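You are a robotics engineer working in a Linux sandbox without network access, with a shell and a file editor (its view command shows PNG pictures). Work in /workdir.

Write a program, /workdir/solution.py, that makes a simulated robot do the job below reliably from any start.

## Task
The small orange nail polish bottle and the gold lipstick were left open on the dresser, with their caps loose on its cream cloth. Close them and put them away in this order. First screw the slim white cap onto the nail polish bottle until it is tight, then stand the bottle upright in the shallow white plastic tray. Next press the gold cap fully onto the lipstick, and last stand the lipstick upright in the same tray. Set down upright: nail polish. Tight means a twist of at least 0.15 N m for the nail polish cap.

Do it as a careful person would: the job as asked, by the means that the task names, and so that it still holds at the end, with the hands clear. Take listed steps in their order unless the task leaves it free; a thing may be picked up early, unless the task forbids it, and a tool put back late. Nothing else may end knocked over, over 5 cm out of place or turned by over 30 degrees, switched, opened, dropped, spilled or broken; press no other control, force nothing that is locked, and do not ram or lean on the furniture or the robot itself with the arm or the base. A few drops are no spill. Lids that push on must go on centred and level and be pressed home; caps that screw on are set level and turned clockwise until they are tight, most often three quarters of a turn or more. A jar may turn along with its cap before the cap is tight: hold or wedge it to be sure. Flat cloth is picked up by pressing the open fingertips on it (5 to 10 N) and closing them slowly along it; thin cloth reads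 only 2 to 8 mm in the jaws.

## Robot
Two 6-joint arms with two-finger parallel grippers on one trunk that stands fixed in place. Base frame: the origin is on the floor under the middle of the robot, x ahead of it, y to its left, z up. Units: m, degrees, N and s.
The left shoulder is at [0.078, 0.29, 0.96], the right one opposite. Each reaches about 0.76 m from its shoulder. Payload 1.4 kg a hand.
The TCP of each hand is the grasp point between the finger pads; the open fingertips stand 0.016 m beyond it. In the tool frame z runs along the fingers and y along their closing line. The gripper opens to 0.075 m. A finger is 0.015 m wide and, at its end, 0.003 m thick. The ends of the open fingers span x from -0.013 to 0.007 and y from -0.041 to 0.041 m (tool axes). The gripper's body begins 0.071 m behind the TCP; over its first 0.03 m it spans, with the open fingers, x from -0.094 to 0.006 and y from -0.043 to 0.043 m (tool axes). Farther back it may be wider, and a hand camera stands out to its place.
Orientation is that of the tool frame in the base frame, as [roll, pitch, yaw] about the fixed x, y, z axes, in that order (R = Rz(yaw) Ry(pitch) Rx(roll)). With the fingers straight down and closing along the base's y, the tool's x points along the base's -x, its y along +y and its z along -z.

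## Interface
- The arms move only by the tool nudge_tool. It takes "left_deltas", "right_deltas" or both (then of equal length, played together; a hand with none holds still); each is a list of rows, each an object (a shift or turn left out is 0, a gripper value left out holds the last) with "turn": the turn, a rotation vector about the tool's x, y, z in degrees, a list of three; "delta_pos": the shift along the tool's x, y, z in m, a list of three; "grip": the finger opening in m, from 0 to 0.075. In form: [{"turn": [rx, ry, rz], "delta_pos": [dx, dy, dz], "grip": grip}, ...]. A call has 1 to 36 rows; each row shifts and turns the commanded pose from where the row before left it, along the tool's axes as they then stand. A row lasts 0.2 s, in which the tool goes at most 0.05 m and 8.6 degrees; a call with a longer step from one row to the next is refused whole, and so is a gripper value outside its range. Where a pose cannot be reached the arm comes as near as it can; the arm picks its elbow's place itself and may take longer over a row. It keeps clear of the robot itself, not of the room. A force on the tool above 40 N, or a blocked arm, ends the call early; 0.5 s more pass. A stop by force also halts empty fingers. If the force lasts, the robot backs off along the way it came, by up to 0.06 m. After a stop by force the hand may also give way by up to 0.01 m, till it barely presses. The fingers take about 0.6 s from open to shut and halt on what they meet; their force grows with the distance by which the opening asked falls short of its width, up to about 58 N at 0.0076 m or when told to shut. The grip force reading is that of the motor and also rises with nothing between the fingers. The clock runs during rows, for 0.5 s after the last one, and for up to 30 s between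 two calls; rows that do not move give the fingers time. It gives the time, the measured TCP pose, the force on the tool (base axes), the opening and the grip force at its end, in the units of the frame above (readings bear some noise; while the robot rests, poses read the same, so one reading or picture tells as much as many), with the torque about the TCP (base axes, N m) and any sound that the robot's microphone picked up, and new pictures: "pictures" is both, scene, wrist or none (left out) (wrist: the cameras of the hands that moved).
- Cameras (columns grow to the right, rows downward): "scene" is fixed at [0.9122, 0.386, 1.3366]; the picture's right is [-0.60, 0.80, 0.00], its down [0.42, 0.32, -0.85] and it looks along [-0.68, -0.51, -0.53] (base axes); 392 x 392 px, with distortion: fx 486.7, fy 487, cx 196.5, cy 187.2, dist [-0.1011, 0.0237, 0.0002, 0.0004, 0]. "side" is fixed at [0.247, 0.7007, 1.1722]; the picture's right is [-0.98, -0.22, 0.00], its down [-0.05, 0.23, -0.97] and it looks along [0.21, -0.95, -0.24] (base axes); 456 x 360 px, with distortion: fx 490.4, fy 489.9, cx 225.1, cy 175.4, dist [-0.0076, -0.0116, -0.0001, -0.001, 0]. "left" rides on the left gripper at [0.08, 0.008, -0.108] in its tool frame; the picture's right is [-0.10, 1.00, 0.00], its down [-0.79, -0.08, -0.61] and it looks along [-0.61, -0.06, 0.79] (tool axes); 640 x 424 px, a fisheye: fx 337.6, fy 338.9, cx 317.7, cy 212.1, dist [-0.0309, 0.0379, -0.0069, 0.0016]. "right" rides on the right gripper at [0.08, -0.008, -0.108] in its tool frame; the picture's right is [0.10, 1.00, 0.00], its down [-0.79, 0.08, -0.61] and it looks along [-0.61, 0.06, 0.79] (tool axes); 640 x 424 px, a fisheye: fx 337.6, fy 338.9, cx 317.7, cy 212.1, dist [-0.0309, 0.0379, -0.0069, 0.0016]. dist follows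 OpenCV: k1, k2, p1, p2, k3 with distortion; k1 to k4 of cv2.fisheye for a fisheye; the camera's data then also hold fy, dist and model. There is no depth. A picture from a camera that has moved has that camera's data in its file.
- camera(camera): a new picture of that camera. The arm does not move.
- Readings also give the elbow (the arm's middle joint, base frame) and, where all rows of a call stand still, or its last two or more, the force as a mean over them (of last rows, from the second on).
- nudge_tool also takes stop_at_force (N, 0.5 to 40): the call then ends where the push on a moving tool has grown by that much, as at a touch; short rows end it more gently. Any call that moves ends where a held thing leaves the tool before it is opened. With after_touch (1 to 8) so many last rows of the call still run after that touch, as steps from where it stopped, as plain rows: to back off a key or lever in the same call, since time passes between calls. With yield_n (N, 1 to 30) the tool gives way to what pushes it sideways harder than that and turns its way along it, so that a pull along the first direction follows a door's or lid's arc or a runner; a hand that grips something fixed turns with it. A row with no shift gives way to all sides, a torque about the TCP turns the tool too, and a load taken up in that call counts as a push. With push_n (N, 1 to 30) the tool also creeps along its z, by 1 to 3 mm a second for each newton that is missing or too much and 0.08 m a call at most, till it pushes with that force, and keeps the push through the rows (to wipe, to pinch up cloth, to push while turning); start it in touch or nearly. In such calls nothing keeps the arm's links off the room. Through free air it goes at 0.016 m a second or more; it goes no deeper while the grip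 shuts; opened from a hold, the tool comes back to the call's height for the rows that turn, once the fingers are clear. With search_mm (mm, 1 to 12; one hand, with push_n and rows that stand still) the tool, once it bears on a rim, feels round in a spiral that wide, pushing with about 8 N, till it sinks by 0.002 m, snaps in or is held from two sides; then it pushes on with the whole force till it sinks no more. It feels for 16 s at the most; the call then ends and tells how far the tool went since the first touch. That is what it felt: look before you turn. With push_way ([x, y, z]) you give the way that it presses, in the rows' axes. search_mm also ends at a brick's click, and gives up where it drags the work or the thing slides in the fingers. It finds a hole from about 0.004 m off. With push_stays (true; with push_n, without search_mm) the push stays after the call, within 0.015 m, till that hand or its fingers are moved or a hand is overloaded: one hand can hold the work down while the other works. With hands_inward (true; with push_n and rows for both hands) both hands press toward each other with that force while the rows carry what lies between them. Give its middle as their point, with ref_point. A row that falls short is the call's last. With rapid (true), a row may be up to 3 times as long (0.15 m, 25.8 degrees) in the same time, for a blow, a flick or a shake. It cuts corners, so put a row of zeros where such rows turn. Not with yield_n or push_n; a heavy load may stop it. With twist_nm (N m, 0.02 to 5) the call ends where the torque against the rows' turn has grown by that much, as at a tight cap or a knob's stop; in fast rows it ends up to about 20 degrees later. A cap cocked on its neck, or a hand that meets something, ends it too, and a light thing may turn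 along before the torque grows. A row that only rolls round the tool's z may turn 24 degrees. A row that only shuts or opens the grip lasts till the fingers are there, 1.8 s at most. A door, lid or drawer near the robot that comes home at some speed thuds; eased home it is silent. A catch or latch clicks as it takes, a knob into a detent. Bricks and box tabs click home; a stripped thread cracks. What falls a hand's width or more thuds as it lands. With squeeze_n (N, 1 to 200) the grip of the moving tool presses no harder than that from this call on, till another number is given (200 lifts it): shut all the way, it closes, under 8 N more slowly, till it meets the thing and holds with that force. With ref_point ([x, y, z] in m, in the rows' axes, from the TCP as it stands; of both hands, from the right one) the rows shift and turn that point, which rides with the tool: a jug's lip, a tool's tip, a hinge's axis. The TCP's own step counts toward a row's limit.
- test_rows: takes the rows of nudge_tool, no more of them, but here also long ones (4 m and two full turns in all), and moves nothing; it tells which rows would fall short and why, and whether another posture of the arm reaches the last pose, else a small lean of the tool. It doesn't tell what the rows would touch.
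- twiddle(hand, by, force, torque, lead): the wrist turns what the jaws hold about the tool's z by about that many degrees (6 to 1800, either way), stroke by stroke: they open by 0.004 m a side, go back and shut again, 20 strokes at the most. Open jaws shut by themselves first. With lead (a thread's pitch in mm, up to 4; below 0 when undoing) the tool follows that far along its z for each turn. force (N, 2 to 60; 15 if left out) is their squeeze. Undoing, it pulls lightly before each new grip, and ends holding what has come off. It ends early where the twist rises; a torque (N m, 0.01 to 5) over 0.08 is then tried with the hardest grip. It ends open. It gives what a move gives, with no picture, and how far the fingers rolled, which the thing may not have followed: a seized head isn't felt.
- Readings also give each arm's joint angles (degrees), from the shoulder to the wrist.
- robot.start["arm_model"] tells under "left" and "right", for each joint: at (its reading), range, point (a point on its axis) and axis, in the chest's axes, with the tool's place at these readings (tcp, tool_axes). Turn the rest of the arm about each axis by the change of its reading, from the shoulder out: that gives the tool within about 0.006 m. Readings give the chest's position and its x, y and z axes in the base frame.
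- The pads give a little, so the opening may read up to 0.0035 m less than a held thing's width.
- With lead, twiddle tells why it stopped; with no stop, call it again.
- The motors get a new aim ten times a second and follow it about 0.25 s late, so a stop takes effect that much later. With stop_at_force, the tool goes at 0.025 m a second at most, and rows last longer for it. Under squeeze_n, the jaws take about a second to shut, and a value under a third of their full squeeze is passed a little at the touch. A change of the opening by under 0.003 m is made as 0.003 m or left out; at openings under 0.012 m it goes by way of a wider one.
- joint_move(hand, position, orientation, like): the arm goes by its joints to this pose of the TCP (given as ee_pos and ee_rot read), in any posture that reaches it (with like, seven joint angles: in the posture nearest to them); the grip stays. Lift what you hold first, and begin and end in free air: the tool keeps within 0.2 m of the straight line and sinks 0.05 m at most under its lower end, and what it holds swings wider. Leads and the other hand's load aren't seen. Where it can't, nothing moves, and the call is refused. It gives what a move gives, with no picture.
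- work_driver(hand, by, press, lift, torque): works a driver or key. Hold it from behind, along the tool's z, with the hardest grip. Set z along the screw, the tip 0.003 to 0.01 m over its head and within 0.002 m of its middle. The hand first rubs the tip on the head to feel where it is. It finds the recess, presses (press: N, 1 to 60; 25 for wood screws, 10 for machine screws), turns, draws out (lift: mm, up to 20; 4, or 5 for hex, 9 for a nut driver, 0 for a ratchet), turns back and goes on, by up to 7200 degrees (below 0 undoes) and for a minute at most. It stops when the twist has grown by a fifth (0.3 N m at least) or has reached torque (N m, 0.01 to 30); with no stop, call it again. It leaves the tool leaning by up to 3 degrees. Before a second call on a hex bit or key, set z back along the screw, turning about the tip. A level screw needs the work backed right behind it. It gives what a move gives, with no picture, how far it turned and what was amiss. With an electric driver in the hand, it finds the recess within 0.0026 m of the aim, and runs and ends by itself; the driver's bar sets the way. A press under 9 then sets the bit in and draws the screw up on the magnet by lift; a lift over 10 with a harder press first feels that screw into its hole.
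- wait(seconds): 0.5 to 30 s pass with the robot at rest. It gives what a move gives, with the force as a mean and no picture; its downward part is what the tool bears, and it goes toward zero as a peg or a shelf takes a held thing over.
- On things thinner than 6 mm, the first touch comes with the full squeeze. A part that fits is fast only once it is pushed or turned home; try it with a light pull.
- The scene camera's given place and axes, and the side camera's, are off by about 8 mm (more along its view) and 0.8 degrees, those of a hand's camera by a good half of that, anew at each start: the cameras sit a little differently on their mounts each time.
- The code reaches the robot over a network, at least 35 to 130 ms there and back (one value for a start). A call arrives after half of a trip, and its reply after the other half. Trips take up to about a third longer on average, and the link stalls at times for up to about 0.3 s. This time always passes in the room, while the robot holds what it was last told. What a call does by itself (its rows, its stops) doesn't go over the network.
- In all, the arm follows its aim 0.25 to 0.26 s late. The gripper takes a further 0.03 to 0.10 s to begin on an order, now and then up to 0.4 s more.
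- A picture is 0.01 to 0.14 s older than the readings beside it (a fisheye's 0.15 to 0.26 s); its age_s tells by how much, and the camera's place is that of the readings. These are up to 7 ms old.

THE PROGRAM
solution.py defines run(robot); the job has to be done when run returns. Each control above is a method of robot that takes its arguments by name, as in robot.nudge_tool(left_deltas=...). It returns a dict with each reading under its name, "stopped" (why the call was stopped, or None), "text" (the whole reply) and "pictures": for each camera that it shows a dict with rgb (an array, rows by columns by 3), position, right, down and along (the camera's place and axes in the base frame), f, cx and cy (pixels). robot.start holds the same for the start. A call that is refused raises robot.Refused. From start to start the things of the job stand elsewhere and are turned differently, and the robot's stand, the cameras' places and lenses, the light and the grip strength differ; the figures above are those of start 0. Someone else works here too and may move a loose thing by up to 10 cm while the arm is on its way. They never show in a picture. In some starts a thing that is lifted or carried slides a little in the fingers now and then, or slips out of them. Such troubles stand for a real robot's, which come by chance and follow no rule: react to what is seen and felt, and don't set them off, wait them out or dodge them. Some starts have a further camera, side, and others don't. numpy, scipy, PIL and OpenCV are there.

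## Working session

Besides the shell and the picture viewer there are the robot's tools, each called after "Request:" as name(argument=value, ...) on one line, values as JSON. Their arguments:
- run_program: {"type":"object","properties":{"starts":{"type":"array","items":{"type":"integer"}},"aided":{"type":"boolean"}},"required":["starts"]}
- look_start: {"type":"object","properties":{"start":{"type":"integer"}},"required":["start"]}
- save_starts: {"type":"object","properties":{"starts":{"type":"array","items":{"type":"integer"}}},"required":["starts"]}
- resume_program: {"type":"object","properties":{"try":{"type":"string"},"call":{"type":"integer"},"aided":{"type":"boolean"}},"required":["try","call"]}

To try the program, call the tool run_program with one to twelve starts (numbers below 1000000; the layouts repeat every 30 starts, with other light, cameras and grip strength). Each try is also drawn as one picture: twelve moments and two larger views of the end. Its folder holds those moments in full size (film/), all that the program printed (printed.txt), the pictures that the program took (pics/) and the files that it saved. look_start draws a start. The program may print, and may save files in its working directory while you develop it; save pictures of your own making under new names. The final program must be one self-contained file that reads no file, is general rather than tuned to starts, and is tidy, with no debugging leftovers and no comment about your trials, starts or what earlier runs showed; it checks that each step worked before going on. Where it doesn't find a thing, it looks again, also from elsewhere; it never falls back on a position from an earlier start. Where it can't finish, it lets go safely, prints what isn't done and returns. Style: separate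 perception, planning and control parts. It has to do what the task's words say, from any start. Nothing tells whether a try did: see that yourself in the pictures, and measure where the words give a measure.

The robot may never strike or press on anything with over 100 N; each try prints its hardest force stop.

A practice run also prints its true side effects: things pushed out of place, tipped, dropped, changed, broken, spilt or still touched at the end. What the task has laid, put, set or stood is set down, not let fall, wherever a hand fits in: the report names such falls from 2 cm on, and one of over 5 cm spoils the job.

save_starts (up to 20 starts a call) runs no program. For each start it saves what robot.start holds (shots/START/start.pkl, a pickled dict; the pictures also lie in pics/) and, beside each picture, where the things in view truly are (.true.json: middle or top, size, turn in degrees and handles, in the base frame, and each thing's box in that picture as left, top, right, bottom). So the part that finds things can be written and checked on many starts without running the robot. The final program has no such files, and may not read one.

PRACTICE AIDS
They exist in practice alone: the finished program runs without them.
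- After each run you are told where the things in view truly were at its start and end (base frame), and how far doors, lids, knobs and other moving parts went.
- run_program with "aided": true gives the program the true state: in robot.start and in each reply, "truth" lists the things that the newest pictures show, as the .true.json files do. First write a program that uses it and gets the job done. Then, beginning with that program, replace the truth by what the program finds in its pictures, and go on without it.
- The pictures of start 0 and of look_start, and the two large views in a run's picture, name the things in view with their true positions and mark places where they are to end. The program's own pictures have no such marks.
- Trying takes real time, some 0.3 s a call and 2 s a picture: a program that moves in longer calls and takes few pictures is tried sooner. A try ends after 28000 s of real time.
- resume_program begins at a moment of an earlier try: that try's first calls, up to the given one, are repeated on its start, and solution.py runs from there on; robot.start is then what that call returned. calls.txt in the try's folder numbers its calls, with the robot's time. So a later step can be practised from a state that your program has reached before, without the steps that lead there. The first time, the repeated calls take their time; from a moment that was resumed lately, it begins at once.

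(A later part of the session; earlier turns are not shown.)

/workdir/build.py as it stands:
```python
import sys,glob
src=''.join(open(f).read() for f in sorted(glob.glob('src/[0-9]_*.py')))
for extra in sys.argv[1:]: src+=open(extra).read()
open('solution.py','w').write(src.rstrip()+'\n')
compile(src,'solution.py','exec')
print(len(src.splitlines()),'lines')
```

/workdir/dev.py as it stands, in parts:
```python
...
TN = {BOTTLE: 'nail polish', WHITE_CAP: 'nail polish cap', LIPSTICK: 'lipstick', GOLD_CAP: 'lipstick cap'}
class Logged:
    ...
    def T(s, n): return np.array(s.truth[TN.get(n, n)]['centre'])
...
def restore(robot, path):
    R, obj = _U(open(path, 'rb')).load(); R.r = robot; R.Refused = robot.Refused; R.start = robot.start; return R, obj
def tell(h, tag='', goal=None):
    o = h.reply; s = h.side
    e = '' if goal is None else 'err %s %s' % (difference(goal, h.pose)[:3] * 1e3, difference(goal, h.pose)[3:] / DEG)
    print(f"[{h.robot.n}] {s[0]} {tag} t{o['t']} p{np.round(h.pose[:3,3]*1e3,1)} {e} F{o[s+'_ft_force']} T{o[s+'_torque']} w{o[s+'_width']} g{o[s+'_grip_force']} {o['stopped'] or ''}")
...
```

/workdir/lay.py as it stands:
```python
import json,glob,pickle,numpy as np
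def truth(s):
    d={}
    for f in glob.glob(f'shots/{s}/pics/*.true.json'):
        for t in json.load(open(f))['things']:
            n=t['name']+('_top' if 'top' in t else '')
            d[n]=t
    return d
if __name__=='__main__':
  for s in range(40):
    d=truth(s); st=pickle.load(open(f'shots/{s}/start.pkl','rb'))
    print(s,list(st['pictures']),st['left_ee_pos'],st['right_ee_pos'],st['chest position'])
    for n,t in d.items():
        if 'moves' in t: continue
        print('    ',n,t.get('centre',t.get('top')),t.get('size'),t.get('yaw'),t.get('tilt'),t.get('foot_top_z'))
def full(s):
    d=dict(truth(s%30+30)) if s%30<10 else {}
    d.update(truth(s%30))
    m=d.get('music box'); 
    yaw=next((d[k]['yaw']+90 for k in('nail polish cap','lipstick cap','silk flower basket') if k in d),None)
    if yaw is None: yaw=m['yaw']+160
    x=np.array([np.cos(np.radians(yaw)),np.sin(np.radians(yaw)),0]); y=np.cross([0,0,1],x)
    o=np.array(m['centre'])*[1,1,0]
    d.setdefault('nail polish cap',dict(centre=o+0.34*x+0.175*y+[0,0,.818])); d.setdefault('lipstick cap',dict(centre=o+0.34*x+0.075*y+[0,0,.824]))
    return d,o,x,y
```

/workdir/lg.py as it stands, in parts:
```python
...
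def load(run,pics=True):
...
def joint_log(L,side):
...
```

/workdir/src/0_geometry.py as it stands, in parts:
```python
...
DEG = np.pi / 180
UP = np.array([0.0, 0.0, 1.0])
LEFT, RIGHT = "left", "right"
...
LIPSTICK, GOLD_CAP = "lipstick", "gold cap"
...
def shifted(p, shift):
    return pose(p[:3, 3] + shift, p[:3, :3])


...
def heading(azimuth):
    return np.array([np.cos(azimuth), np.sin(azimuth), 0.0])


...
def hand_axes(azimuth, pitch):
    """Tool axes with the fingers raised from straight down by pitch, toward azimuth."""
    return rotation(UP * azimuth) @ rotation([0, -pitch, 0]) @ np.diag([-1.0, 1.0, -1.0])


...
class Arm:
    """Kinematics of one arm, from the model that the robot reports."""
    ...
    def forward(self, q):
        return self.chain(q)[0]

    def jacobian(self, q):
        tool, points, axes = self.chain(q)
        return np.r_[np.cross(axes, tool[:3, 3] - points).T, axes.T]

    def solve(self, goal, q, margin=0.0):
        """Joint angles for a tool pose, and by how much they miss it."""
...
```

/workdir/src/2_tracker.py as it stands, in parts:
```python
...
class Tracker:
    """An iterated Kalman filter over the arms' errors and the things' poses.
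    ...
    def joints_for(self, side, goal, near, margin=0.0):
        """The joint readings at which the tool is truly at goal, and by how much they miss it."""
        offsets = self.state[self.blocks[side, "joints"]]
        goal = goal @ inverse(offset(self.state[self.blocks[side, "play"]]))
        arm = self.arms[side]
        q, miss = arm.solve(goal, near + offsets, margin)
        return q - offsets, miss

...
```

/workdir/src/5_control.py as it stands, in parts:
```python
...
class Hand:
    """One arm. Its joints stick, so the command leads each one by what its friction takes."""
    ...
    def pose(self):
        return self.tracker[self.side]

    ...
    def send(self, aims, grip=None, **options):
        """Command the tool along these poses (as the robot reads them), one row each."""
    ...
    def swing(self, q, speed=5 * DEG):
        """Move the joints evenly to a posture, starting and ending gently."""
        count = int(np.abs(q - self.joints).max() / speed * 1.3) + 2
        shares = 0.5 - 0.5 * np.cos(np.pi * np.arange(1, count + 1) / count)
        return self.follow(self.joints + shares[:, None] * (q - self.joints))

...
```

```bash
cd /workdir && grep -v -e "^      " -e "press [12]" runs/018_start0/printed.txt | sed 's/  */ /g'
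```

```text
 [41] botn (0.98)[503.2 44.7 817.9] tilt 0.0 d[ 5.2 2.7 -6.1]/0; lipl (0.98)[576.9 -36.3 829.3] tilt 0.1 d[ 6.9 3.7 -5.7]/0; capg (0.59)[579.2 -37. 898. ] tilt 0.9 d[ 6.2 4. -6. ]/1; capw (0.18)[608.4 127.4 812.7] tilt 0.0 d[ 4.4 5.4 -5.3]/0
 rehearse [-1.33 0.07 -0.56]
 rehearse [-1.24 0.97 0.31]
 rehearse [ 0.07 0.07 -0.53]
 rehearse [ 0.23 -0.86 -0.86]
 rehearse [ 0.28 -0.73 0.48]
 rehearse [-0.94 0.01 -0.56]
 rehearse [-0.46 -0.27 0.57]
 rehearse [-0.48 -0.51 -0.79]
 rehearse [1.92 0.34 1.33]
[56] try 0 0 after [ 5.27 -0.14 51.28] seen [ 5.31 -0.55 50.79] [0.9, 0.48, 0.93, 0.49] [([0.572, -0.041, 0.835], 4), ([0.575, -0.044, 0.876], 1)]
 rehearse [ 0.41 0.27 -1.31]
 rehearse [ 0.15 -0.32 1.66]
 rehearse [-0.11 -0.79 0.53]
 rehearse [-1.66 0.13 -1.01]
 rehearse [0.33 0. 1.21]
[64] try 1 0 after [ 4.83 -0.52 51.57] seen [ 5.14 -0.16 50.79] [0.92, 0.53, 0.95, 0.49] [([0.572, -0.041, 0.835], 4), ([0.576, -0.044, 0.875], 1)]
 rehearse [-0.16 0.4 -1.89]
 rehearse [ 0.11 -0.59 -0.15]
 rehearse [-0.3 -0.35 0.12]
 rehearse [0.28 0.24 1.27]
[71] try 2 -0.6 after [ 3.55 -0.48 51.01] seen [ 4.22 -0.1 50.6 ] [0.95, 0.43, 0.98, 0.5] [([0.572, -0.041, 0.835], 2), ([0.575, -0.043, 0.875], 2)]
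 rehearse [ 0.26 -0.06 -0.03]
[75] try 3 0.6 after [ 4.5 0.03 50.83] seen [ 4.65 -0.11 50.61] [0.95, 0.44, 0.97, 0.48] [([0.572, -0.041, 0.835], 3), ([0.575, -0.043, 0.875], 2)]
 rehearse [0.52 0.16 0.84]
 rehearse [0.35 0.26 0.58]
[80] try 4 0 after [ 3.13 -0.34 50.85] seen [ 3.5 -0.21 50.62] [0.95, 0.46, 0.97, 0.5] [([0.572, -0.041, 0.835], 2), ([0.574, -0.043, 0.875], 2)]
 rehearse [ 0.34 -0.22 -1.17]
[84] try 5 -1.1 after [-1.64 -0.19 46.49] seen [-1.25 -0.11 45.9 ] [0.99, 0.48, 1.0, 0.51] [([0.571, -0.04, 0.835], 1), ([0.571, -0.04, 0.87], 2)]
[85] l down t139.7 p[578.2 -35.7 867.8] F[-2.9, 1.1, 1.8] T[0.03, 0.05, -0.05] w0.0188 g45.0 
 [-1.61 -0.2 39.95] [-1.52 -0.11 39.75] [0.99, 0.51, 1.0, 0.51] [([0.571, -0.04, 0.835], 1), ([0.57, -0.04, 0.864], 2)] []
[88] l down t142.1 p[578.4 -35.8 863.3] F[-1.5, 0.2, 1.8] T[0.06, 0.04, -0.02] w0.019 g45.3 
 [-1.16 -0.06 35.52] [-0.95 -0.06 35.45] [1.0, 0.53, 1.0, 0.51] [([0.571, -0.04, 0.835], 1), ([0.571, -0.04, 0.86], 2)] []
[91] l down t144.6 p[578.8 -36.1 858.5] F[0.1, -0.8, 2.8] T[0.01, 0.05, 0.0] w0.019 g45.3 
 [-0.72 0.06 30.69] [-0.69 0.08 30.78] [0.99, 0.53, 1.0, 0.5] [([0.571, -0.04, 0.835], 0), ([0.571, -0.04, 0.855], 2)] []
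[94] l down t147.1 p[579.5 -36.4 855.3] F[-2.6, 0.8, 3.0] T[0.06, 0.07, 0.0] w0.019 g45.5 
 [ 0.11 0.34 27.43] [ 0.42 -0.08 27.65] [0.96, 0.55, 1.0, 0.49] [([0.571, -0.04, 0.835], 1), ([0.572, -0.041, 0.852], 2)] []
[97] l down t149.6 p[581.3 -38.2 856. ] F[-0.2, 0.3, 3.7] T[0.08, 0.14, -0.01] w0.019 g45.5 
 [ 3.17 -0.25 28.18] [ 2.66 -0.37 27.58] [0.97, 0.54, 0.99, 0.4] [([0.574, -0.041, 0.835], 4), ([0.574, -0.042, 0.853], 2)] []
== checkpoint on call 99
[100] l press 3 t151.7 p[579.7 -37.6 854.3] err [-1.37 0.52 -1.03] [ 0.25 0.43 -0.1 ] F[-1.2, 0.0, 3.0] T[-0.03, 0.0, -0.05] w0.019 g45.0 
[101] l press 6 t153.3 p[579.6 -37.3 852.8] err [-1.41 0.85 -1.55] [ 0.19 0.46 -0.18] F[-1.4, 0.9, 6.3] T[-0.02, 0.01, 0.02] w0.019 g45.8 
[102] l press 9 t154.9 p[579. -37.4 851.3] err [-2.05 0.76 -1.44] [ 0.08 0.41 -0.16] F[1.4, -1.5, 10.1] T[0.03, 0.12, 0.02] w0.019 g45.6 
[14.18 -1.83 22.37] [([0.582, -0.047, 0.835], 4), ([0.583, -0.048, 0.851], 4)]
```

```bash
cd /workdir && python3 -c "
from lg import *
L=load('018',False); J=joint_log(L,LEFT)[-11:]
for j in J: print(j['n'],(j['q']-J[0]['q'])/DEG,'lead',(j['aims'][-1]-j['q'])/DEG,'tau',j['tau'],np.round(np.linalg.norm(j['aim'][:3,3]-j['p'][:3,3]),3))
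print([k for k in L[104][3] if 'left' not in k and 'right' not in k], L[104][3]['heard'])
" | sed 's/  */ /g'
cat > e9.py <<'EOF'
KJ=np.array([80,80,80,10,10,10.])
def extra(o): return [l for l in o['text'].split('\n') if not l.startswith(('left','right','chest','t:','stops'))]
def experiment(robot):
    global R
    R,(T,L,Rt,fr)=restore(robot,'/workdir/runs/018_start0/ck_on.pkl'); two=[LIPSTICK,GOLD_CAP]
    tr=lambda:[(R.truth[TN[n]]['centre'],R.truth[TN[n]]['tilt']) for n in two]
    g=shifted(L.pose,np.r_[(T[LIPSTICK][:3,3]-T[GOLD_CAP][:3,3])[:2],0]); q=T.joints_for(LEFT,g,L.joints)[0]
    give=L.arm.jacobian(q).T@np.r_[-UP,0,0,0]/KJ*[1,1.1,1.1,1,1,1]; f0=0
    for f in (3,6,9,12,14,16,18,20,22,24,26,28,30,32,16,0):
        L.send([L.arm.forward(q+give*x) for x in list(np.linspace(f0,f,2+abs(f-f0))[1:])+[f]]); f0=f
        tell(L,f'press {f}',g); e=extra(L.reply); R.camera(camera=RIGHT); print('     ',e,tr(),(L.joints-q)[1:4]/DEG)
        if L.reply['stopped']: break
EOF
python3 build.py dev.py ecommon.py e9.py
```

```text
94 [0. 0. 0. 0. 0. 0.] lead [-0.07 0.9 0.24 -0.35 -0.02 0.15] tau [ 0.49 -1.45 -0.4 0.05 -0.13 0.03] 0.01
97 [ 0.03 0.2 0.01 -0.91 0.03 -0. ] lead [-0.15 1.16 0.68 -0.35 -0.09 0.12] tau [-0.07 -2.03 -1.24 -0.41 0.01 -0. ] 0.016
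100 [ 0.04 0.21 -0.09 -0.32 -0.05 -0.04] lead [-0.03 1.3 0.94 2.36 0.03 0.06] tau [ 0.47 -1.72 -0.95 -0.35 -0.17 0.02] 0.03
101 [-0.02 0.32 0.1 -0.62 -0.2 -0.08] lead [0.06 2.61 1.84 4.95 0.31 0.04] tau [ 0. -3.61 -2.07 -0.78 -0.01 0.03] 0.061
102 [ 0.01 0.32 0.54 -1.16 -0.19 -0. ] lead [0.05 4.17 2.3 7.94 0.44 0.02] tau [ 0.26 -6.12 -4.48 -1.95 -0.09 0.07] 0.091
103 [ 0.05 0.5 0.32 -0.62 0. 0.15] lead [ 0.03 5.61 3.26 9.94 0.37 -0.17] tau [ 0.36 -7.83 -4.95 -1.98 -0.11 0.01] 0.12
104 [ 0.14 0.63 0.7 -1.13 -0.07 0.03] lead [-0.07 7.11 3.92 12.38 0.47 -0.1 ] tau [ 0.71 -9.75 -5.97 -2.29 -0.25 0.13] 0.149
105 [ 0.18 1. 0.43 -0.74 0.03 0.12] lead [-0.17 8.49 5.13 13.88 0.37 -0.29] tau [ -0.28 -11.65 -6.83 -2.51 0.02 0.04] 0.177
106 [ 0.19 1.52 1.17 -1.89 0.06 0.07] lead [-0.22 9.82 5.51 16.48 0.46 -0.32] tau [ -0.09 -13.19 -7.92 -3.05 -0.08 0.03] 0.201
107 [ 0.11 2.16 0.96 -2.82 -0.28 -0.05] lead [-0.25 11.54 6.85 18.22 0.71 -0.25] tau [ -0.22 -15.42 -8.15 -2.86 0.08 0.03] 0.234
108 [ 0.07 1.39 2.17 -8.97 -0.32 0.16] lead [-0.22 14.04 6.6 26.28 0.99 -0.48] tau [-0.23 -1.74 0.58 0.61 0.08 0.03] 0.286
['stopped', 'text', 't', 'chest position', 'chest axes', 'heard', 'truth', 'pictures'] snap
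914 lines
```

Request:
resume_program(try="018_start0", call=99, aided=true)

```text
start 0: the program ran to its end; ended at 167 s after 20 calls; force stops 0; side effects: lipstick/cap is still touched; picture: runs/019_start0/film.png
truly, at the start (base frame, m): nail polish middle [0.498, 0.042, 0.824], turned 34.0 degrees; pod tray top [0.376, -0.111, 0.806], turned -146.0 degrees; lipstick middle [0.57, -0.04, 0.835], turned -131.0 degrees; pod tray middle [0.376, -0.111, 0.819], turned -146.0 degrees; music box winding key middle [0.403, -0.202, 0.842], turned to -0.0 degrees (shut 0.0, open 360.0); music box swan middle [0.474, -0.236, 0.915], turned to 0.1 degrees (shut 0.0, open 360.0); music box middle [0.476, -0.238, 0.835], turned -117.0 degrees; nail polish cap middle [0.604, 0.122, 0.818], turned -47.0 degrees; lipstick cap middle [0.672, 0.049, 0.824], turned -47.0 degrees; silk flower basket middle [0.598, -0.247, 0.961], turned -47.0 degrees
truly, at the end (base frame, m): nail polish middle [0.498, 0.042, 0.824], turned 34.0 degrees; pod tray top [0.376, -0.111, 0.806], turned -146.0 degrees; lipstick middle [0.574, -0.042, 0.835], turned -133.0 degrees; lipstick cap middle [0.574, -0.042, 0.851], turned -59.0 degrees; pod tray middle [0.376, -0.111, 0.819], turned -146.0 degrees; music box winding key middle [0.403, -0.202, 0.842], turned to 0.0 degrees (shut 0.0, open 360.0); dresser lamp knob middle [0.719, -0.055, 0.82], turned to 0.0 degrees (shut 0.0, open 90.0); music box swan middle [0.475, -0.236, 0.915], turned to 0.1 degrees (shut 0.0, open 360.0); nail polish cap middle [0.604, 0.122, 0.818], turned -47.0 degrees; music box middle [0.476, -0.238, 0.835], turned -117.0 degrees; lace runner middle [0.742, 0.015, 0.801],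 turned -47.0 degrees; dresser top right drawer middle [0.554, -0.045, 0.623], slid to 0.0 (shut 0.0, open 0.349); china bird middle [0.794, 0.072, 0.835], turned 23.0 degrees; silk flower basket middle [0.598, -0.247, 0.961], turned -47.0 degrees; dresser lamp middle [0.765, -0.104, 1.031], turned -137.0 degrees; dresser lamp cord middle [0.9, -0.087, 0.823]
truly, parts that move: music box winding key turns from 0 (shut) to 360 (open) degrees: -0 at the start, -0 to -0 on the way, 0 at the end; music box swan turns from 0 (shut) to 360 (open) degrees: 0.1 at the start, 0.1 to 0.1 on the way, 0.1 at the end; dresser lamp knob turns from 0 (shut) to 90 (open) degrees: 0 at the start, 0 to 0 on the way, 0 at the end; dresser top right drawer slides from 0 (shut) to 349 (open) mm: 0 at the start, 0 to 0 on the way, 0 at the end
press 3 t151.5 p[579.5 -37.4 854.3] err [ 0.48 -1.06 -1.02] [ 0.04  0.09 -0.1 ] F[1.4, -1.3, 2.2] T[0.05, 0.08, -0.05] w0.019 g45.6 
      [] [([0.573, -0.04, 0.835], 1), ([0.573, -0.041, 0.852], 2)] [ 0.37 -0.49  0.22]
[102] l press 6 t153.3 p[579.3 -37.2 852.8] err [ 0.23 -0.83 -2.58] [ 0.09  0.29 -0.18] F[-0.2, -0.6, 6.3] T[-0.05, -0.06, 0.01] w0.019 g45.2 
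      [] [([0.573, -0.04, 0.835], 1), ([0.573, -0.041, 0.852], 2)] [ 0.54 -0.55  0.31]
[104] l press 9 t155.0 p[578.1 -36.6 851.1] err [-0.92 -0.22 -4.19] [ 0.07  0.18 -0.2 ] F[0.7, -0.3, 8.6] T[0.01, 0.07, -0.04] w0.019 g45.7 
      [] [([0.573, -0.04, 0.834], 0), ([0.573, -0.041, 0.852], 2)] [ 0.39  0.22 -0.41]
[106] l press 12 t156.8 p[576.6 -36.2 848.9] err [-2.48  0.19 -6.45] [ 0.23  0.55 -0.18] F[-0.1, -0.8, 12.5] T[0.02, 0.08, -0.04] w0.019 g45.7 
      [] [([0.573, -0.04, 0.834], 0), ([0.573, -0.041, 0.851], 1)] [ 0.44  0.39 -0.24]
[108] l press 14 t158.3 p[576.  -36.3 847.8] err [-3.02  0.11 -7.5 ] [ 0.37  0.81 -0.38] F[-3.1, 1.4, 14.2] T[-0.06, -0.07, -0.06] w0.019 g45.2 
      [] [([0.573, -0.04, 0.834], 0), ([0.573, -0.041, 0.851], 2)] [0.59 0.18 0.13]
[110] l press 16 t159.8 p[575.4 -36.3 846.3] err [-3.65  0.03 -9.06] [ 0.42  0.89 -0.38] F[-1.1, 0.7, 15.3] T[-0.11, -0.1, -0.06] w0.0188 g45.9 
      ['heard: snap'] [([0.573, -0.04, 0.834], 0), ([0.572, -0.041, 0.851], 2)] [ 0.69  0.32 -0.01]
[112] l press 18 t161.4 p[573.6 -35.2 843.7] err [ -5.43   1.14 -11.61] [ 0.67  1.32 -0.28] F[-0.3, -0.4, 17.6] T[-0.08, -0.09, -0.08] w0.019 g45.6 
      [] [([0.573, -0.04, 0.834], 0), ([0.572, -0.041, 0.851], 1)] [0.7  0.59 0.21]
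[114] l press 20 t162.9 p[573.9 -34.6 842.4] err [ -5.1    1.79 -12.96] [ 0.82  1.7  -0.36] F[-1.5, 1.4, 19.7] T[-0.12, -0.13, -0.02] w0.0188 g45.6 
      [] [([0.573, -0.04, 0.834], 0), ([0.573, -0.041, 0.851], 2)] [0.99 0.11 0.8 ]
[116] l press 22 t164.4 p[573.4 -34.2 841.2] err [ -5.63   2.2  -14.12] [ 0.81  1.7  -0.36] F[-0.7, -0.1, 21.1] T[-0.09, -0.07, -0.03] w0.0188 g45.7 
      [] [([0.573, -0.04, 0.834], 0), ([0.572, -0.041, 0.85], 1)] [0.97 0.44 0.48]
[118] l press 24 t166.7 p[582.8 -40.8 858.3] err [ 3.74 -4.43  2.94] [-2.13 -2.26 -0.33] F[-7.6, 4.0, 2.5] T[-0.06, 0.0, 0.03] w0.0188 g45.3 stopped in row 4 (left hand): the arm was blocked; the commanded pose is now the measured one
      ['stopped in row 4 (left hand): the arm was blocked; the commanded pose is now the measured one'] [([0.575, -0.042, 0.835], 1), ([0.574, -0.042, 0.851], 1)] [ 0.01  1.71 -4.73]
```

```bash
cd /workdir && cat > a8.py <<'EOF'
from lg import *
from lay import full
st=pickle.load(open('shots/0/start.pkl','rb')); A={h:Arm(st,h) for h in(LEFT,RIGHT)}
a=A[LEFT]; print(a.base,a.points,a.axes,a.home/DEG)
for n in ('nail polish','nail polish cap','lipstick','lipstick cap','pod tray'):
    r=[np.linalg.norm((np.array(full(s)[0][n]['centre'])-a.base)[:2]) for s in range(30)]; rr=[np.linalg.norm((np.array(full(s)[0][n]['centre'])-A[RIGHT].base)[:2]) for s in range(30)]; print(n,np.min(r).round(3),np.max(r).round(3),'right',np.min(rr).round(3),np.max(rr).round(3))
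for r in (0.45,0.5,0.55,0.6,0.65,0.7):
    out=[]
    for p in (10,20,30,35,40,45,55,65):
        q,m=a.solve(pose([a.base[0]+r,a.base[1],0.86],hand_axes(0,p*DEG)),np.array([0,40,70,10,90,0])*DEG)
        out.append('%d: %s'%(p,'--' if m>1e-3 else '%3.0f %3.0f %3.0f L%.3f'%(*(q[1:4]/DEG),abs(a.jacobian(q)[2,3]))))
    print(r,' | '.join(out))
EOF
python3 a8.py
```

```text
[0.06 0.3  0.92] [[0.06 0.3  0.92]
 [0.08 0.29 0.96]
 [0.12 0.26 1.22]
 [0.34 0.15 1.26]
 [0.38 0.13 1.19]
 [0.34 0.15 1.16]] [[ 0.    0.   -1.  ]
 [ 0.48  0.88  0.  ]
 [ 0.48  0.88  0.  ]
 [ 0.48  0.88  0.  ]
 [ 0.88 -0.48  0.  ]
 [-0.    0.01  1.  ]] [28.51 11.83 81.38 86.53 89.63 28.37]
nail polish 0.464 0.581 right 0.476 0.635
nail polish cap 0.515 0.602 right 0.639 0.761
lipstick 0.548 0.676 right 0.528 0.65
lipstick cap 0.606 0.694 right 0.66 0.781
pod tray 0.465 0.57 right 0.329 0.471
0.45 10:  44  70  56 L0.002 | 20:  34  87  38 L0.041 | 30:  27 102  21 L0.082 | 35:  24 108  13 L0.102 | 40:  21 115   4 L0.121 | 45:  19 120  -5 L0.139 | 55:  18 131 -24 L0.172 | 65:  19 140 -44 L0.199
0.5 10:  60  40  69 L0.002 | 20:  46  67  47 L0.041 | 30:  37  85  28 L0.082 | 35:  34  93  18 L0.102 | 40:  31 100   9 L0.121 | 45:  28 107  -0 L0.139 | 55:  26 118 -19 L0.172 | 65:  27 127 -39 L0.199
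0.55 10: -- | 20:  65  33  62 L0.041 | 30:  49  65  36 L0.082 | 35:  44  75  26 L0.102 | 40:  41  83  16 L0.121 | 45:  38  91   6 L0.139 | 55:  35 104 -13 L0.172 | 65:  35 113 -33 L0.199
0.6 10: -- | 20: -- | 30:  71  23  56 L0.082 | 35:  59  48  38 L0.102 | 40:  53  61  26 L0.121 | 45:  49  71  15 L0.139 | 55:  44  87  -6 L0.172 | 65:  43  98 -26 L0.199
0.65 10: -- | 20: -- | 30: -- | 35: -- | 40: -- | 45:  65  41  29 L0.139 | 55:  56  66   4 L0.172 | 65:  52  80 -17 L0.199
0.7 10: -- | 20: -- | 30: -- | 35: -- | 40: -- | 45: -- | 55:  76  25  24 L0.172 | 65:  65  55  -5 L0.199
```

```bash
cd /workdir && cat > e10.py <<'EOF'
def experiment(robot):
    global R
    R=Logged(robot); T=Tracker(R.start,{h:Arm(R.start,h) for h in(LEFT,RIGHT)})
    L,Rt=Hand(R,T,LEFT),Hand(R,T,RIGHT)
    def go(h,r,a,z,az,p):
        g=pose(h.arm.base*[1,1,0]+heading(a*DEG)*r+UP*z,hand_axes(az*DEG,p*DEG))
        h.swing(T.joints_for(h.side,g,h.joints)[0]); R.camera(camera=h.side)
    go(L,0.47,-25,0.99,-30,30)
    go(L,0.47,-12,0.95,-25,35)
    go(L,0.48,-30,0.95,-20,35)
    go(L,0.47,-38,0.97,-50,25)
    go(L,0.52,-5,0.94,-45,40)
    go(Rt,0.36,33,0.98,40,20)
EOF
python3 build.py dev.py ecommon.py e10.py
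```

```text
915 lines
```

Request:
run_program(starts=[2,6,12,16,21,23,25,37,44,58], aided=true)

```text
start 2: the program ran to its end; ended at 18 s after 12 calls; force stops 0; side effects: none; picture: runs/020_start2/film.png
truly, at the start (base frame, m): nail polish middle [0.519, 0.122, 0.824], turned -22.0 degrees; pod tray top [0.444, -0.028, 0.806], turned 51.0 degrees; lipstick middle [0.575, 0.016, 0.835], turned 19.0 degrees; music box winding key middle [0.462, -0.13, 0.842], turned to -0.0 degrees (shut 0.0, open 360.0); pod tray middle [0.444, -0.028, 0.819], turned 51.0 degrees; music box swan middle [0.537, -0.155, 0.915], turned to 0.1 degrees (shut 0.0, open 360.0); music box middle [0.538, -0.157, 0.835], turned -109.0 degrees; nail polish cap middle [0.619, 0.217, 0.818], turned -39.0 degrees; lipstick cap middle [0.696, 0.154, 0.824], turned -39.0 degrees
truly, at the end (base frame, m): nail polish middle [0.519, 0.122, 0.824], turned -22.0 degrees; pod tray top [0.444, -0.028, 0.806], turned 51.0 degrees; lipstick middle [0.575, 0.016, 0.835], turned 19.0 degrees; nail polish cap middle [0.619, 0.217, 0.818], turned -39.0 degrees; music box winding key middle [0.462, -0.13, 0.842], turned to -0.0 degrees (shut 0.0, open 360.0); music box swan middle [0.537, -0.155, 0.915], turned to 0.1 degrees (shut 0.0, open 360.0); lipstick cap middle [0.696, 0.154, 0.824], turned -39.0 degrees; pod tray middle [0.444, -0.028, 0.819], turned 51.0 degrees; music box middle [0.538, -0.157, 0.835], turned -109.0 degrees; china bird middle [0.813, 0.192, 0.835], turned 31.0 degrees; lace runner middle [0.769, 0.129, 0.801], turned -39.0 degrees; gift bag middle [0.846, 0.328, 0.933], turned -51.0 degrees; dresser lamp knob middle [0.756, 0.057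, 0.82], turned to 0.0 degrees (shut 0.0, open 90.0); card box middle [0.84, 0.475, 0.897], turned -39.0 degrees; silk flower basket middle [0.661, -0.149, 0.961], turned -39.0 degrees; dresser top right drawer middle [0.591, 0.045, 0.623], slid to 0.0 (shut 0.0, open 0.349)
truly, parts that move: music box winding key turns from 0 (shut) to 360 (open) degrees: -0 at the start, -0 to -0 on the way, -0 at the end; music box swan turns from 0 (shut) to 360 (open) degrees: 0.1 at the start, 0.1 to 0.1 on the way, 0.1 at the end; dresser lamp knob turns from 0 (shut) to 90 (open) degrees: 0 at the start, 0 to 0 on the way, 0 at the end; dresser top right drawer slides from 0 (shut) to 349 (open) mm: 0 at the start, 0 to 0 on the way, 0 at the end

start 6: the program ran to its end; ended at 18 s after 12 calls; force stops 0; side effects: none; picture: runs/020_start6/film.png
truly, at the start (base frame, m): nail polish middle [0.474, -0.018, 0.824], turned 49.0 degrees; pod tray top [0.402, -0.145, 0.806], turned 43.0 degrees; lipstick middle [0.572, -0.072, 0.835], turned 108.0 degrees; music box winding key middle [0.407, -0.249, 0.842], turned to -0.0 degrees (shut 0.0, open 360.0); pod tray middle [0.402, -0.145, 0.819], turned 43.0 degrees; music box swan middle [0.478, -0.283, 0.915], turned to 0.1 degrees (shut 0.0, open 360.0); music box middle [0.479, -0.285, 0.835], turned -117.0 degrees; silk flower basket middle [0.602, -0.293, 0.961], turned -47.0 degrees; nail polish cap middle [0.605, 0.076, 0.818], turned -47.0 degrees
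truly, at the end (base frame, m): nail polish middle [0.474, -0.018, 0.824], turned 49.0 degrees; pod tray top [0.402, -0.145, 0.806], turned 43.0 degrees; lipstick middle [0.572, -0.072, 0.835], turned 108.0 degrees; pod tray middle [0.402, -0.145, 0.819], turned 43.0 degrees; music box winding key middle [0.407, -0.249, 0.842], turned to -0.0 degrees (shut 0.0, open 360.0); nail polish cap middle [0.605, 0.076, 0.818], turned -47.0 degrees; music box swan middle [0.478, -0.283, 0.915], turned to 0.1 degrees (shut 0.0, open 360.0); music box middle [0.479, -0.285, 0.835], turned -117.0 degrees; gift bag middle [0.845, 0.158, 0.933], turned -59.0 degrees; lipstick cap middle [0.674, 0.003, 0.824], turned -47.0 degrees; card box middle [0.858, 0.304, 0.897], turned -47.0 degrees; china bird middle [0.796, 0.027, 0.835], turned 23.0 degrees; lace runner middle [0.744, -0.03, 0.801], turned -47.0 degrees; silk flower basket middle [0.602, -0.293, 0.961], turned -47.0 degrees; dresser lamp knob middle [0.721, -0.1, 0.82], turned to 0.0 degrees (shut 0.0, open 90.0); dresser top right drawer middle [0.557, -0.091, 0.623], slid to 0.0 (shut 0.0, open 0.349)
truly, parts that move: music box winding key turns from 0 (shut) to 360 (open) degrees: -0 at the start, -0 to -0 on the way, -0 at the end; music box swan turns from 0 (shut) to 360 (open) degrees: 0.1 at the start, 0.1 to 0.1 on the way, 0.1 at the end; dresser lamp knob turns from 0 (shut) to 90 (open) degrees: 0 at the start, 0 to 0 on the way, 0 at the end; dresser top right drawer slides from 0 (shut) to 349 (open) mm: 0 at the start, 0 to 0 on the way, 0 at the end

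start 12: the program ran to its end; ended at 17 s after 12 calls; force stops 0; side effects: none; picture: runs/020_start12/film.png
truly, at the start (base frame, m): nail polish middle [0.475, -0.058, 0.824], turned 153.0 degrees; pod tray top [0.384, -0.169, 0.806], turned 40.0 degrees; lipstick middle [0.571, -0.143, 0.835], turned -50.0 degrees; music box winding key middle [0.383, -0.272, 0.842], turned to -0.0 degrees (shut 0.0, open 360.0); pod tray middle [0.384, -0.169, 0.819], turned 40.0 degrees; music box swan middle [0.452, -0.311, 0.915], turned to 0.1 degrees (shut 0.0, open 360.0); music box middle [0.453, -0.313, 0.835], turned -120.0 degrees; silk flower basket middle [0.575, -0.329, 0.961], turned -50.0 degrees; nail polish cap middle [0.602, 0.039, 0.818], turned -50.0 degrees; lipstick cap middle [0.666, -0.038, 0.824], turned -50.0 degrees
truly, at the end (base frame, m): nail polish middle [0.475, -0.058, 0.824], turned 153.0 degrees; pod tray top [0.384, -0.169, 0.806], turned 40.0 degrees; lipstick middle [0.571, -0.143, 0.835], turned -50.0 degrees; pod tray middle [0.384, -0.169, 0.819], turned 40.0 degrees; music box winding key middle [0.383, -0.272, 0.842], turned to -0.0 degrees (shut 0.0, open 360.0); music box swan middle [0.452, -0.311, 0.915], turned to 0.1 degrees (shut 0.0, open 360.0); nail polish cap middle [0.602, 0.039, 0.818], turned -50.0 degrees; music box middle [0.453, -0.313, 0.835], turned -120.0 degrees; card box middle [0.869, 0.25, 0.897], turned -50.0 degrees; gift bag middle [0.846, 0.105, 0.933], turned -62.0 degrees; lipstick cap middle [0.666, -0.038, 0.824], turned -50.0 degrees; silk flower basket middle [0.575, -0.329, 0.961], turned -50.0 degrees; china bird middle [0.789, -0.023, 0.835], turned 20.0 degrees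; dresser lamp knob middle [0.706, -0.145, 0.82], turned to 0.0 degrees (shut 0.0, open 90.0); lace runner middle [0.733, -0.077, 0.801], turned -50.0 degrees; dresser top right drawer middle [0.543, -0.125, 0.623], slid to 0.0 (shut 0.0, open 0.349)
truly, parts that move: music box winding key turns from 0 (shut) to 360 (open) degrees: -0 at the start, -0 to -0 on the way, -0 at the end; music box swan turns from 0 (shut) to 360 (open) degrees: 0.1 at the start, 0.1 to 0.1 on the way, 0.1 at the end; dresser lamp knob turns from 0 (shut) to 90 (open) degrees: 0 at the start, 0 to 0 on the way, 0 at the end; dresser top right drawer slides from 0 (shut) to 349 (open) mm: 0 at the start, 0 to 0 on the way, 0 at the end

start 16: the program ran to its end; ended at 17 s after 12 calls; force stops 0; side effects: none; picture: runs/020_start16/film.png
truly, at the start (base frame, m): nail polish middle [0.467, 0.05, 0.824], turned 105.0 degrees; pod tray top [0.362, -0.075, 0.806], turned -145.0 degrees; lipstick middle [0.568, -0.029, 0.835], turned -50.0 degrees; music box winding key middle [0.381, -0.16, 0.842], turned to -0.0 degrees (shut 0.0, open 360.0); music box swan middle [0.451, -0.199, 0.915], turned to 0.1 degrees (shut 0.0, open 360.0); pod tray middle [0.362, -0.075, 0.819], turned -145.0 degrees; music box middle [0.452, -0.2, 0.835], turned -120.0 degrees; nail polish cap middle [0.597, 0.153, 0.818], turned -50.0 degrees; silk flower basket middle [0.574, -0.215, 0.961], turned -50.0 degrees; lipstick cap middle [0.662, 0.077, 0.824], turned -50.0 degrees
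truly, at the end (base frame, m): nail polish middle [0.467, 0.05, 0.824], turned 105.0 degrees; pod tray top [0.362, -0.075, 0.806], turned -145.0 degrees; lipstick middle [0.568, -0.029, 0.835], turned -50.0 degrees; music box swan middle [0.451, -0.199, 0.915], turned to 0.1 degrees (shut 0.0, open 360.0); music box winding key middle [0.381, -0.16, 0.842], turned to -0.0 degrees (shut 0.0, open 360.0); nail polish cap middle [0.597, 0.153, 0.818], turned -50.0 degrees; pod tray middle [0.362, -0.075, 0.819], turned -145.0 degrees; music box middle [0.452, -0.2, 0.835], turned -120.0 degrees; lipstick cap middle [0.662, 0.077, 0.824], turned -50.0 degrees; gift bag middle [0.841, 0.222, 0.933], turned -62.0 degrees; gift box middle [0.841, 0.222, 0.872], turned -62.0 degrees; silk flower basket middle [0.574, -0.215, 0.961], turned -50.0 degrees; china bird middle [0.785, 0.094, 0.835], turned 20.0 degrees; lace runner middle [0.73, 0.039, 0.801], turned -50.0 degrees; card box middle [0.862, 0.367, 0.897], turned -50.0 degrees; dresser lamp knob middle [0.704, -0.029, 0.82], turned to 0.0 degrees (shut 0.0, open 90.0)
truly, parts that move: music box winding key turns from 0 (shut) to 360 (open) degrees: -0 at the start, -0 to -0 on the way, -0 at the end; music box swan turns from 0 (shut) to 360 (open) degrees: 0.1 at the start, 0.1 to 0.1 on the way, 0.1 at the end; dresser lamp knob turns from 0 (shut) to 90 (open) degrees: 0 at the start, 0 to 0 on the way, 0 at the end; dresser top right drawer slides from 0 (shut) to 349 (open) mm: 0 at the start, 0 to 0 on the way, 0 at the end

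start 21: the program ran to its end; ended at 17 s after 12 calls; force stops 0; side effects: none; picture: runs/020_start21/film.png
truly, at the start (base frame, m): nail polish middle [0.579, 0.066, 0.824], turned 121.0 degrees; pod tray top [0.459, -0.06, 0.806], turned 48.0 degrees; lipstick middle [0.64, -0.007, 0.835], turned -42.0 degrees; music box winding key middle [0.473, -0.163, 0.842], turned to -0.0 degrees (shut 0.0, open 360.0); pod tray middle [0.459, -0.06, 0.819], turned 48.0 degrees; music box swan middle [0.547, -0.191, 0.915], turned to 0.1 degrees (shut 0.0, open 360.0); music box middle [0.549, -0.193, 0.835], turned -112.0 degrees; nail polish cap middle [0.644, 0.177, 0.818], turned -42.0 degrees
truly, at the end (base frame, m): nail polish middle [0.579, 0.066, 0.824], turned 121.0 degrees; pod tray top [0.459, -0.06, 0.806], turned 48.0 degrees; lipstick middle [0.64, -0.007, 0.835], turned -42.0 degrees; nail polish cap middle [0.644, 0.177, 0.818], turned -42.0 degrees; music box winding key middle [0.473, -0.163, 0.842], turned to -0.0 degrees (shut 0.0, open 360.0); pod tray middle [0.459, -0.06, 0.819], turned 48.0 degrees; music box swan middle [0.547, -0.191, 0.915], turned to 0.1 degrees (shut 0.0, open 360.0); lipstick cap middle [0.718, 0.111, 0.824], turned -42.0 degrees; music box middle [0.549, -0.193, 0.835], turned -112.0 degrees; gift bag middle [0.875, 0.279, 0.933], turned -54.0 degrees; china bird middle [0.837, 0.144, 0.835], turned 28.0 degrees; lace runner middle [0.791, 0.083, 0.801], turned -42.0 degrees; dresser lamp knob middle [0.774, 0.011, 0.82], turned to 0.0 degrees (shut 0.0, open 90.0); card box middle [0.876, 0.426, 0.897], turned -42.0 degrees; silk flower basket middle [0.672, -0.191, 0.961], turned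 -42.0 degrees; dresser top right drawer middle [0.61, 0.007, 0.623], slid to 0.0 (shut 0.0, open 0.349)
truly, parts that move: music box winding key turns from 0 (shut) to 360 (open) degrees: -0 at the start, -0 to -0 on the way, -0 at the end; music box swan turns from 0 (shut) to 360 (open) degrees: 0.1 at the start, 0.1 to 0.1 on the way, 0.1 at the end; dresser lamp knob turns from 0 (shut) to 90 (open) degrees: 0 at the start, 0 to 0 on the way, 0 at the end; dresser top right drawer slides from 0 (shut) to 349 (open) mm: 0 at the start, 0 to 0 on the way, 0 at the end

start 23: the program ran to its end; ended at 18 s after 12 calls; force stops 0; side effects: none; picture: runs/020_start23/film.png
truly, at the start (base frame, m): nail polish middle [0.566, 0.075, 0.824], turned -108.0 degrees; pod tray top [0.403, -0.089, 0.806], turned 41.0 degrees; lipstick middle [0.555, -0.012, 0.835], turned -34.0 degrees; pod tray middle [0.403, -0.089, 0.819], turned 41.0 degrees; music box winding key middle [0.452, -0.163, 0.842], turned to -0.0 degrees (shut 0.0, open 360.0); music box swan middle [0.525, -0.194, 0.915], turned to 0.1 degrees (shut 0.0, open 360.0); music box middle [0.526, -0.196, 0.835], turned -114.0 degrees; nail polish cap middle [0.636, 0.17, 0.818], turned -44.0 degrees
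truly, at the end (base frame, m): nail polish middle [0.566, 0.075, 0.824], turned -108.0 degrees; pod tray top [0.403, -0.089, 0.806], turned 41.0 degrees; lipstick middle [0.555, -0.012, 0.835], turned -34.0 degrees; nail polish cap middle [0.636, 0.17, 0.818], turned -44.0 degrees; music box winding key middle [0.452, -0.163, 0.842], turned to -0.0 degrees (shut 0.0, open 360.0); pod tray middle [0.403, -0.089, 0.819], turned 41.0 degrees; music box swan middle [0.525, -0.194, 0.915], turned to 0.1 degrees (shut 0.0, open 360.0); lipstick cap middle [0.708, 0.101, 0.824], turned -44.0 degrees; music box middle [0.526, -0.196, 0.835], turned -114.0 degrees; gift bag middle [0.871, 0.263, 0.933], turned -56.0 degrees; china bird middle [0.828, 0.129, 0.835], turned 26.0 degrees; lace runner middle [0.779, 0.07, 0.801], turned -44.0 degrees; dresser lamp knob middle [0.76, -0.001, 0.82], turned to 0.0 degrees (shut 0.0, open 90.0); card box middle [0.878, 0.409, 0.897], turned -44.0 degrees; silk flower basket middle [0.649, -0.199, 0.961], turned -44.0 degrees; dresser top right drawer middle [0.595, 0.001, 0.623], slid to 0.0 (shut 0.0, open 0.349)
truly, parts that move: music box winding key turns from 0 (shut) to 360 (open) degrees: -0 at the start, -0 to -0 on the way, -0 at the end; music box swan turns from 0 (shut) to 360 (open) degrees: 0.1 at the start, 0.1 to 0.1 on the way, 0.1 at the end; dresser lamp knob turns from 0 (shut) to 90 (open) degrees: 0 at the start, 0 to 0 on the way, 0 at the end; dresser top right drawer slides from 0 (shut) to 349 (open) mm: 0 at the start, 0 to 0 on the way, 0 at the end

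start 25: the program ran to its end; ended at 18 s after 12 calls; force stops 0; side effects: none; picture: runs/020_start25/film.png
truly, at the start (base frame, m): nail polish middle [0.508, 0.062, 0.824], turned -23.0 degrees; pod tray top [0.401, -0.079, 0.806], turned 52.0 degrees; lipstick middle [0.524, -0.049, 0.835], turned -135.0 degrees; pod tray middle [0.401, -0.079, 0.819], turned 52.0 degrees; music box winding key middle [0.421, -0.18, 0.842], turned to -0.0 degrees (shut 0.0, open 360.0); music box swan middle [0.497, -0.204, 0.915], turned to 0.1 degrees (shut 0.0, open 360.0); music box middle [0.499, -0.206, 0.835], turned -108.0 degrees; nail polish cap middle [0.571, 0.17, 0.818], turned -38.0 degrees; lipstick cap middle [0.649, 0.108, 0.824], turned -38.0 degrees; silk flower basket middle [0.621, -0.196, 0.961], turned -38.0 degrees
truly, at the end (base frame, m): nail polish middle [0.508, 0.062, 0.824], turned -23.0 degrees; pod tray top [0.401, -0.079, 0.806], turned 52.0 degrees; lipstick middle [0.524, -0.049, 0.835], turned -135.0 degrees; nail polish cap middle [0.571, 0.17, 0.818], turned -38.0 degrees; music box winding key middle [0.421, -0.18, 0.842], turned to -0.0 degrees (shut 0.0, open 360.0); pod tray middle [0.401, -0.079, 0.819], turned 52.0 degrees; music box swan middle [0.497, -0.204, 0.915], turned to 0.1 degrees (shut 0.0, open 360.0); lipstick cap middle [0.649, 0.108, 0.824], turned -38.0 degrees; gift bag middle [0.795, 0.286, 0.933], turned -50.0 degrees; music box middle [0.499, -0.206, 0.835], turned -108.0 degrees; gift box middle [0.795, 0.286, 0.872], turned -50.0 degrees; china bird middle [0.766, 0.149, 0.835], turned 32.0 degrees; lace runner middle [0.723, 0.085, 0.801], turned -38.0 degrees; card box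 middle [0.787, 0.432, 0.897], turned -38.0 degrees; dresser lamp knob middle [0.711, 0.012, 0.82], turned to 0.0 degrees (shut 0.0, open 90.0); silk flower basket middle [0.621, -0.196, 0.961], turned -38.0 degrees
truly, parts that move: music box winding key turns from 0 (shut) to 360 (open) degrees: -0 at the start, -0 to -0 on the way, -0 at the end; music box swan turns from 0 (shut) to 360 (open) degrees: 0.1 at the start, 0.1 to 0.1 on the way, 0.1 at the end; dresser lamp knob turns from 0 (shut) to 90 (open) degrees: 0 at the start, 0 to 0 on the way, 0 at the end; dresser top right drawer slides from 0 (shut) to 349 (open) mm: 0 at the start, 0 to 0 on the way, 0 at the end

start 37: the program ran to its end; ended at 17 s after 12 calls; force stops 0; side effects: none; picture: runs/020_start37/film.png
truly, at the start (base frame, m): nail polish middle [0.504, 0.094, 0.824], turned -174.0 degrees; pod tray top [0.388, -0.049, 0.806], turned 48.0 degrees; lipstick middle [0.532, 0.001, 0.835], turned 139.0 degrees; music box winding key middle [0.402, -0.151, 0.842], turned to -0.0 degrees (shut 0.0, open 360.0); pod tray middle [0.388, -0.049, 0.819], turned 48.0 degrees; music box swan middle [0.476, -0.18, 0.915], turned to 0.1 degrees (shut 0.0, open 360.0); music box middle [0.477, -0.182, 0.835], turned -112.0 degrees; nail polish cap middle [0.574, 0.188, 0.818], turned -42.0 degrees; silk flower basket middle [0.6, -0.18, 0.961], turned -42.0 degrees; lipstick cap middle [0.648, 0.121, 0.824], turned -42.0 degrees
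truly, at the end (base frame, m): nail polish middle [0.504, 0.094, 0.824], turned -174.0 degrees; pod tray top [0.388, -0.049, 0.806], turned 48.0 degrees; lipstick middle [0.532, 0.001, 0.835], turned 139.0 degrees; nail polish cap middle [0.574, 0.188, 0.818], turned -42.0 degrees; music box winding key middle [0.402, -0.151, 0.842], turned to -0.0 degrees (shut 0.0, open 360.0); music box swan middle [0.476, -0.18, 0.915], turned to 0.1 degrees (shut 0.0, open 360.0); pod tray middle [0.388, -0.049, 0.819], turned 48.0 degrees; music box middle [0.477, -0.182, 0.835], turned -112.0 degrees; lipstick cap middle [0.648, 0.121, 0.824], turned -42.0 degrees; gift bag middle [0.806, 0.289, 0.933], turned -54.0 degrees; gift box middle [0.806, 0.289, 0.872], turned -54.0 degrees; china bird middle [0.767, 0.154, 0.835], turned 28.0 degrees; lace runner middle [0.72, 0.093, 0.801], turned -42.0 degrees; card box middle [0.807, 0.436, 0.897], turned -42.0 degrees; silk flower basket middle [0.6, -0.18, 0.961], turned -42.0 degrees; dresser lamp knob middle [0.704, 0.022, 0.82], turned to 0.0 degrees (shut 0.0, open 90.0)
truly, parts that move: music box winding key turns from 0 (shut) to 360 (open) degrees: -0 at the start, -0 to -0 on the way, -0 at the end; music box swan turns from 0 (shut) to 360 (open) degrees: 0.1 at the start, 0.1 to 0.1 on the way, 0.1 at the end; dresser lamp knob turns from 0 (shut) to 90 (open) degrees: 0 at the start, 0 to 0 on the way, 0 at the end; dresser top right drawer slides from 0 (shut) to 349 (open) mm: 0 at the start, 0 to 0 on the way, 0 at the end

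start 44: the program ran to its end; ended at 17 s after 12 calls; force stops 0; side effects: none; picture: runs/020_start44/film.png
truly, at the start (base frame, m): nail polish middle [0.54, -0.01, 0.824], turned 135.0 degrees; pod tray top [0.412, -0.126, 0.806], turned 44.0 degrees; lipstick middle [0.597, -0.089, 0.835], turned -46.0 degrees; music box winding key middle [0.418, -0.23, 0.842], turned to -0.0 degrees (shut 0.0, open 360.0); pod tray middle [0.412, -0.126, 0.819], turned 44.0 degrees; music box swan middle [0.489, -0.264, 0.915], turned to 0.1 degrees (shut 0.0, open 360.0); music box middle [0.49, -0.266, 0.835], turned -116.0 degrees; silk flower basket middle [0.613, -0.274, 0.961], turned -46.0 degrees; nail polish cap middle [0.616, 0.095, 0.818], turned -46.0 degrees
truly, at the end (base frame, m): nail polish middle [0.54, -0.01, 0.824], turned 135.0 degrees; pod tray top [0.412, -0.126, 0.806], turned 44.0 degrees; lipstick middle [0.597, -0.089, 0.835], turned -46.0 degrees; pod tray middle [0.412, -0.126, 0.819], turned 44.0 degrees; music box winding key middle [0.418, -0.23, 0.842], turned to -0.0 degrees (shut 0.0, open 360.0); nail polish cap middle [0.616, 0.095, 0.818], turned -46.0 degrees; music box swan middle [0.489, -0.264, 0.915], turned to 0.1 degrees (shut 0.0, open 360.0); music box middle [0.49, -0.266, 0.835], turned -116.0 degrees; lipstick cap middle [0.685, 0.022, 0.824], turned -46.0 degrees; gift bag middle [0.855, 0.177, 0.933], turned -58.0 degrees; card box middle [0.868, 0.323, 0.897], turned -46.0 degrees; china bird middle [0.806, 0.046, 0.835], turned 24.0 degrees; lace runner middle [0.755, -0.011, 0.801], turned -46.0 degrees; silk flower basket middle [0.613, -0.274, 0.961], turned -46.0 degrees; dresser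 lamp knob middle [0.732, -0.081, 0.82], turned to 0.0 degrees (shut 0.0, open 90.0); dresser top right drawer middle [0.568, -0.072, 0.623], slid to 0.0 (shut 0.0, open 0.349)
truly, parts that move: music box winding key turns from 0 (shut) to 360 (open) degrees: -0 at the start, -0 to -0 on the way, -0 at the end; music box swan turns from 0 (shut) to 360 (open) degrees: 0.1 at the start, 0.1 to 0.1 on the way, 0.1 at the end; dresser lamp knob turns from 0 (shut) to 90 (open) degrees: 0 at the start, 0 to 0 on the way, 0 at the end; dresser top right drawer slides from 0 (shut) to 349 (open) mm: 0 at the start, 0 to 0 on the way, 0 at the end

start 58: the program ran to its end; ended at 17 s after 12 calls; force stops 0; side effects: none; picture: runs/020_start58/film.png
truly, at the start (base frame, m): nail polish middle [0.449, 0.04, 0.824], turned -80.0 degrees; pod tray top [0.367, -0.076, 0.806], turned 47.0 degrees; lipstick middle [0.549, -0.026, 0.835], turned -43.0 degrees; music box swan middle [0.453, -0.208, 0.915], turned to 0.1 degrees (shut 0.0, open 360.0); music box winding key middle [0.379, -0.179, 0.842], turned to -0.0 degrees (shut 0.0, open 360.0); pod tray middle [0.367, -0.076, 0.819], turned 47.0 degrees; music box middle [0.454, -0.21, 0.835], turned -113.0 degrees; silk flower basket middle [0.577, -0.21, 0.961], turned -43.0 degrees; nail polish cap middle [0.555, 0.159, 0.818], turned -43.0 degrees; lipstick cap middle [0.629, 0.091, 0.824], turned -43.0 degrees
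truly, at the end (base frame, m): nail polish middle [0.449, 0.04, 0.824], turned -80.0 degrees; pod tray top [0.367, -0.076, 0.806], turned 47.0 degrees; lipstick middle [0.549, -0.026, 0.835], turned -43.0 degrees; nail polish cap middle [0.555, 0.159, 0.818], turned -43.0 degrees; music box swan middle [0.453, -0.208, 0.915], turned to 0.1 degrees (shut 0.0, open 360.0); music box winding key middle [0.379, -0.179, 0.842], turned to -0.0 degrees (shut 0.0, open 360.0); pod tray middle [0.367, -0.076, 0.819], turned 47.0 degrees; lipstick cap middle [0.629, 0.091, 0.824], turned -43.0 degrees; music box middle [0.454, -0.21, 0.835], turned -113.0 degrees; gift bag middle [0.788, 0.257, 0.933], turned -55.0 degrees; china bird middle [0.748, 0.123, 0.835], turned 27.0 degrees; lace runner middle [0.701, 0.062, 0.801], turned -43.0 degrees; card box middle [0.791, 0.404, 0.897], turned -43.0 degrees; silk flower basket middle [0.577, -0.21, 0.961], turned -43.0 degrees; dresser lamp knob middle [0.683, -0.009, 0.82], turned to 0.0 degrees (shut 0.0, open 90.0); gift bag middle [0.91, 0.376, 0.948], turned -51.0 degrees
truly, parts that move: music box swan turns from 0 (shut) to 360 (open) degrees: 0.1 at the start, 0.1 to 0.1 on the way, 0.1 at the end; music box winding key turns from 0 (shut) to 360 (open) degrees: -0 at the start, -0 to -0 on the way, -0 at the end; dresser lamp knob turns from 0 (shut) to 90 (open) degrees: 0 at the start, 0 to 0 on the way, 0 at the end; dresser top right drawer slides from 0 (shut) to 349 (open) mm: 0 at the start, 0 to 0 on the way, 0 at the end
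```

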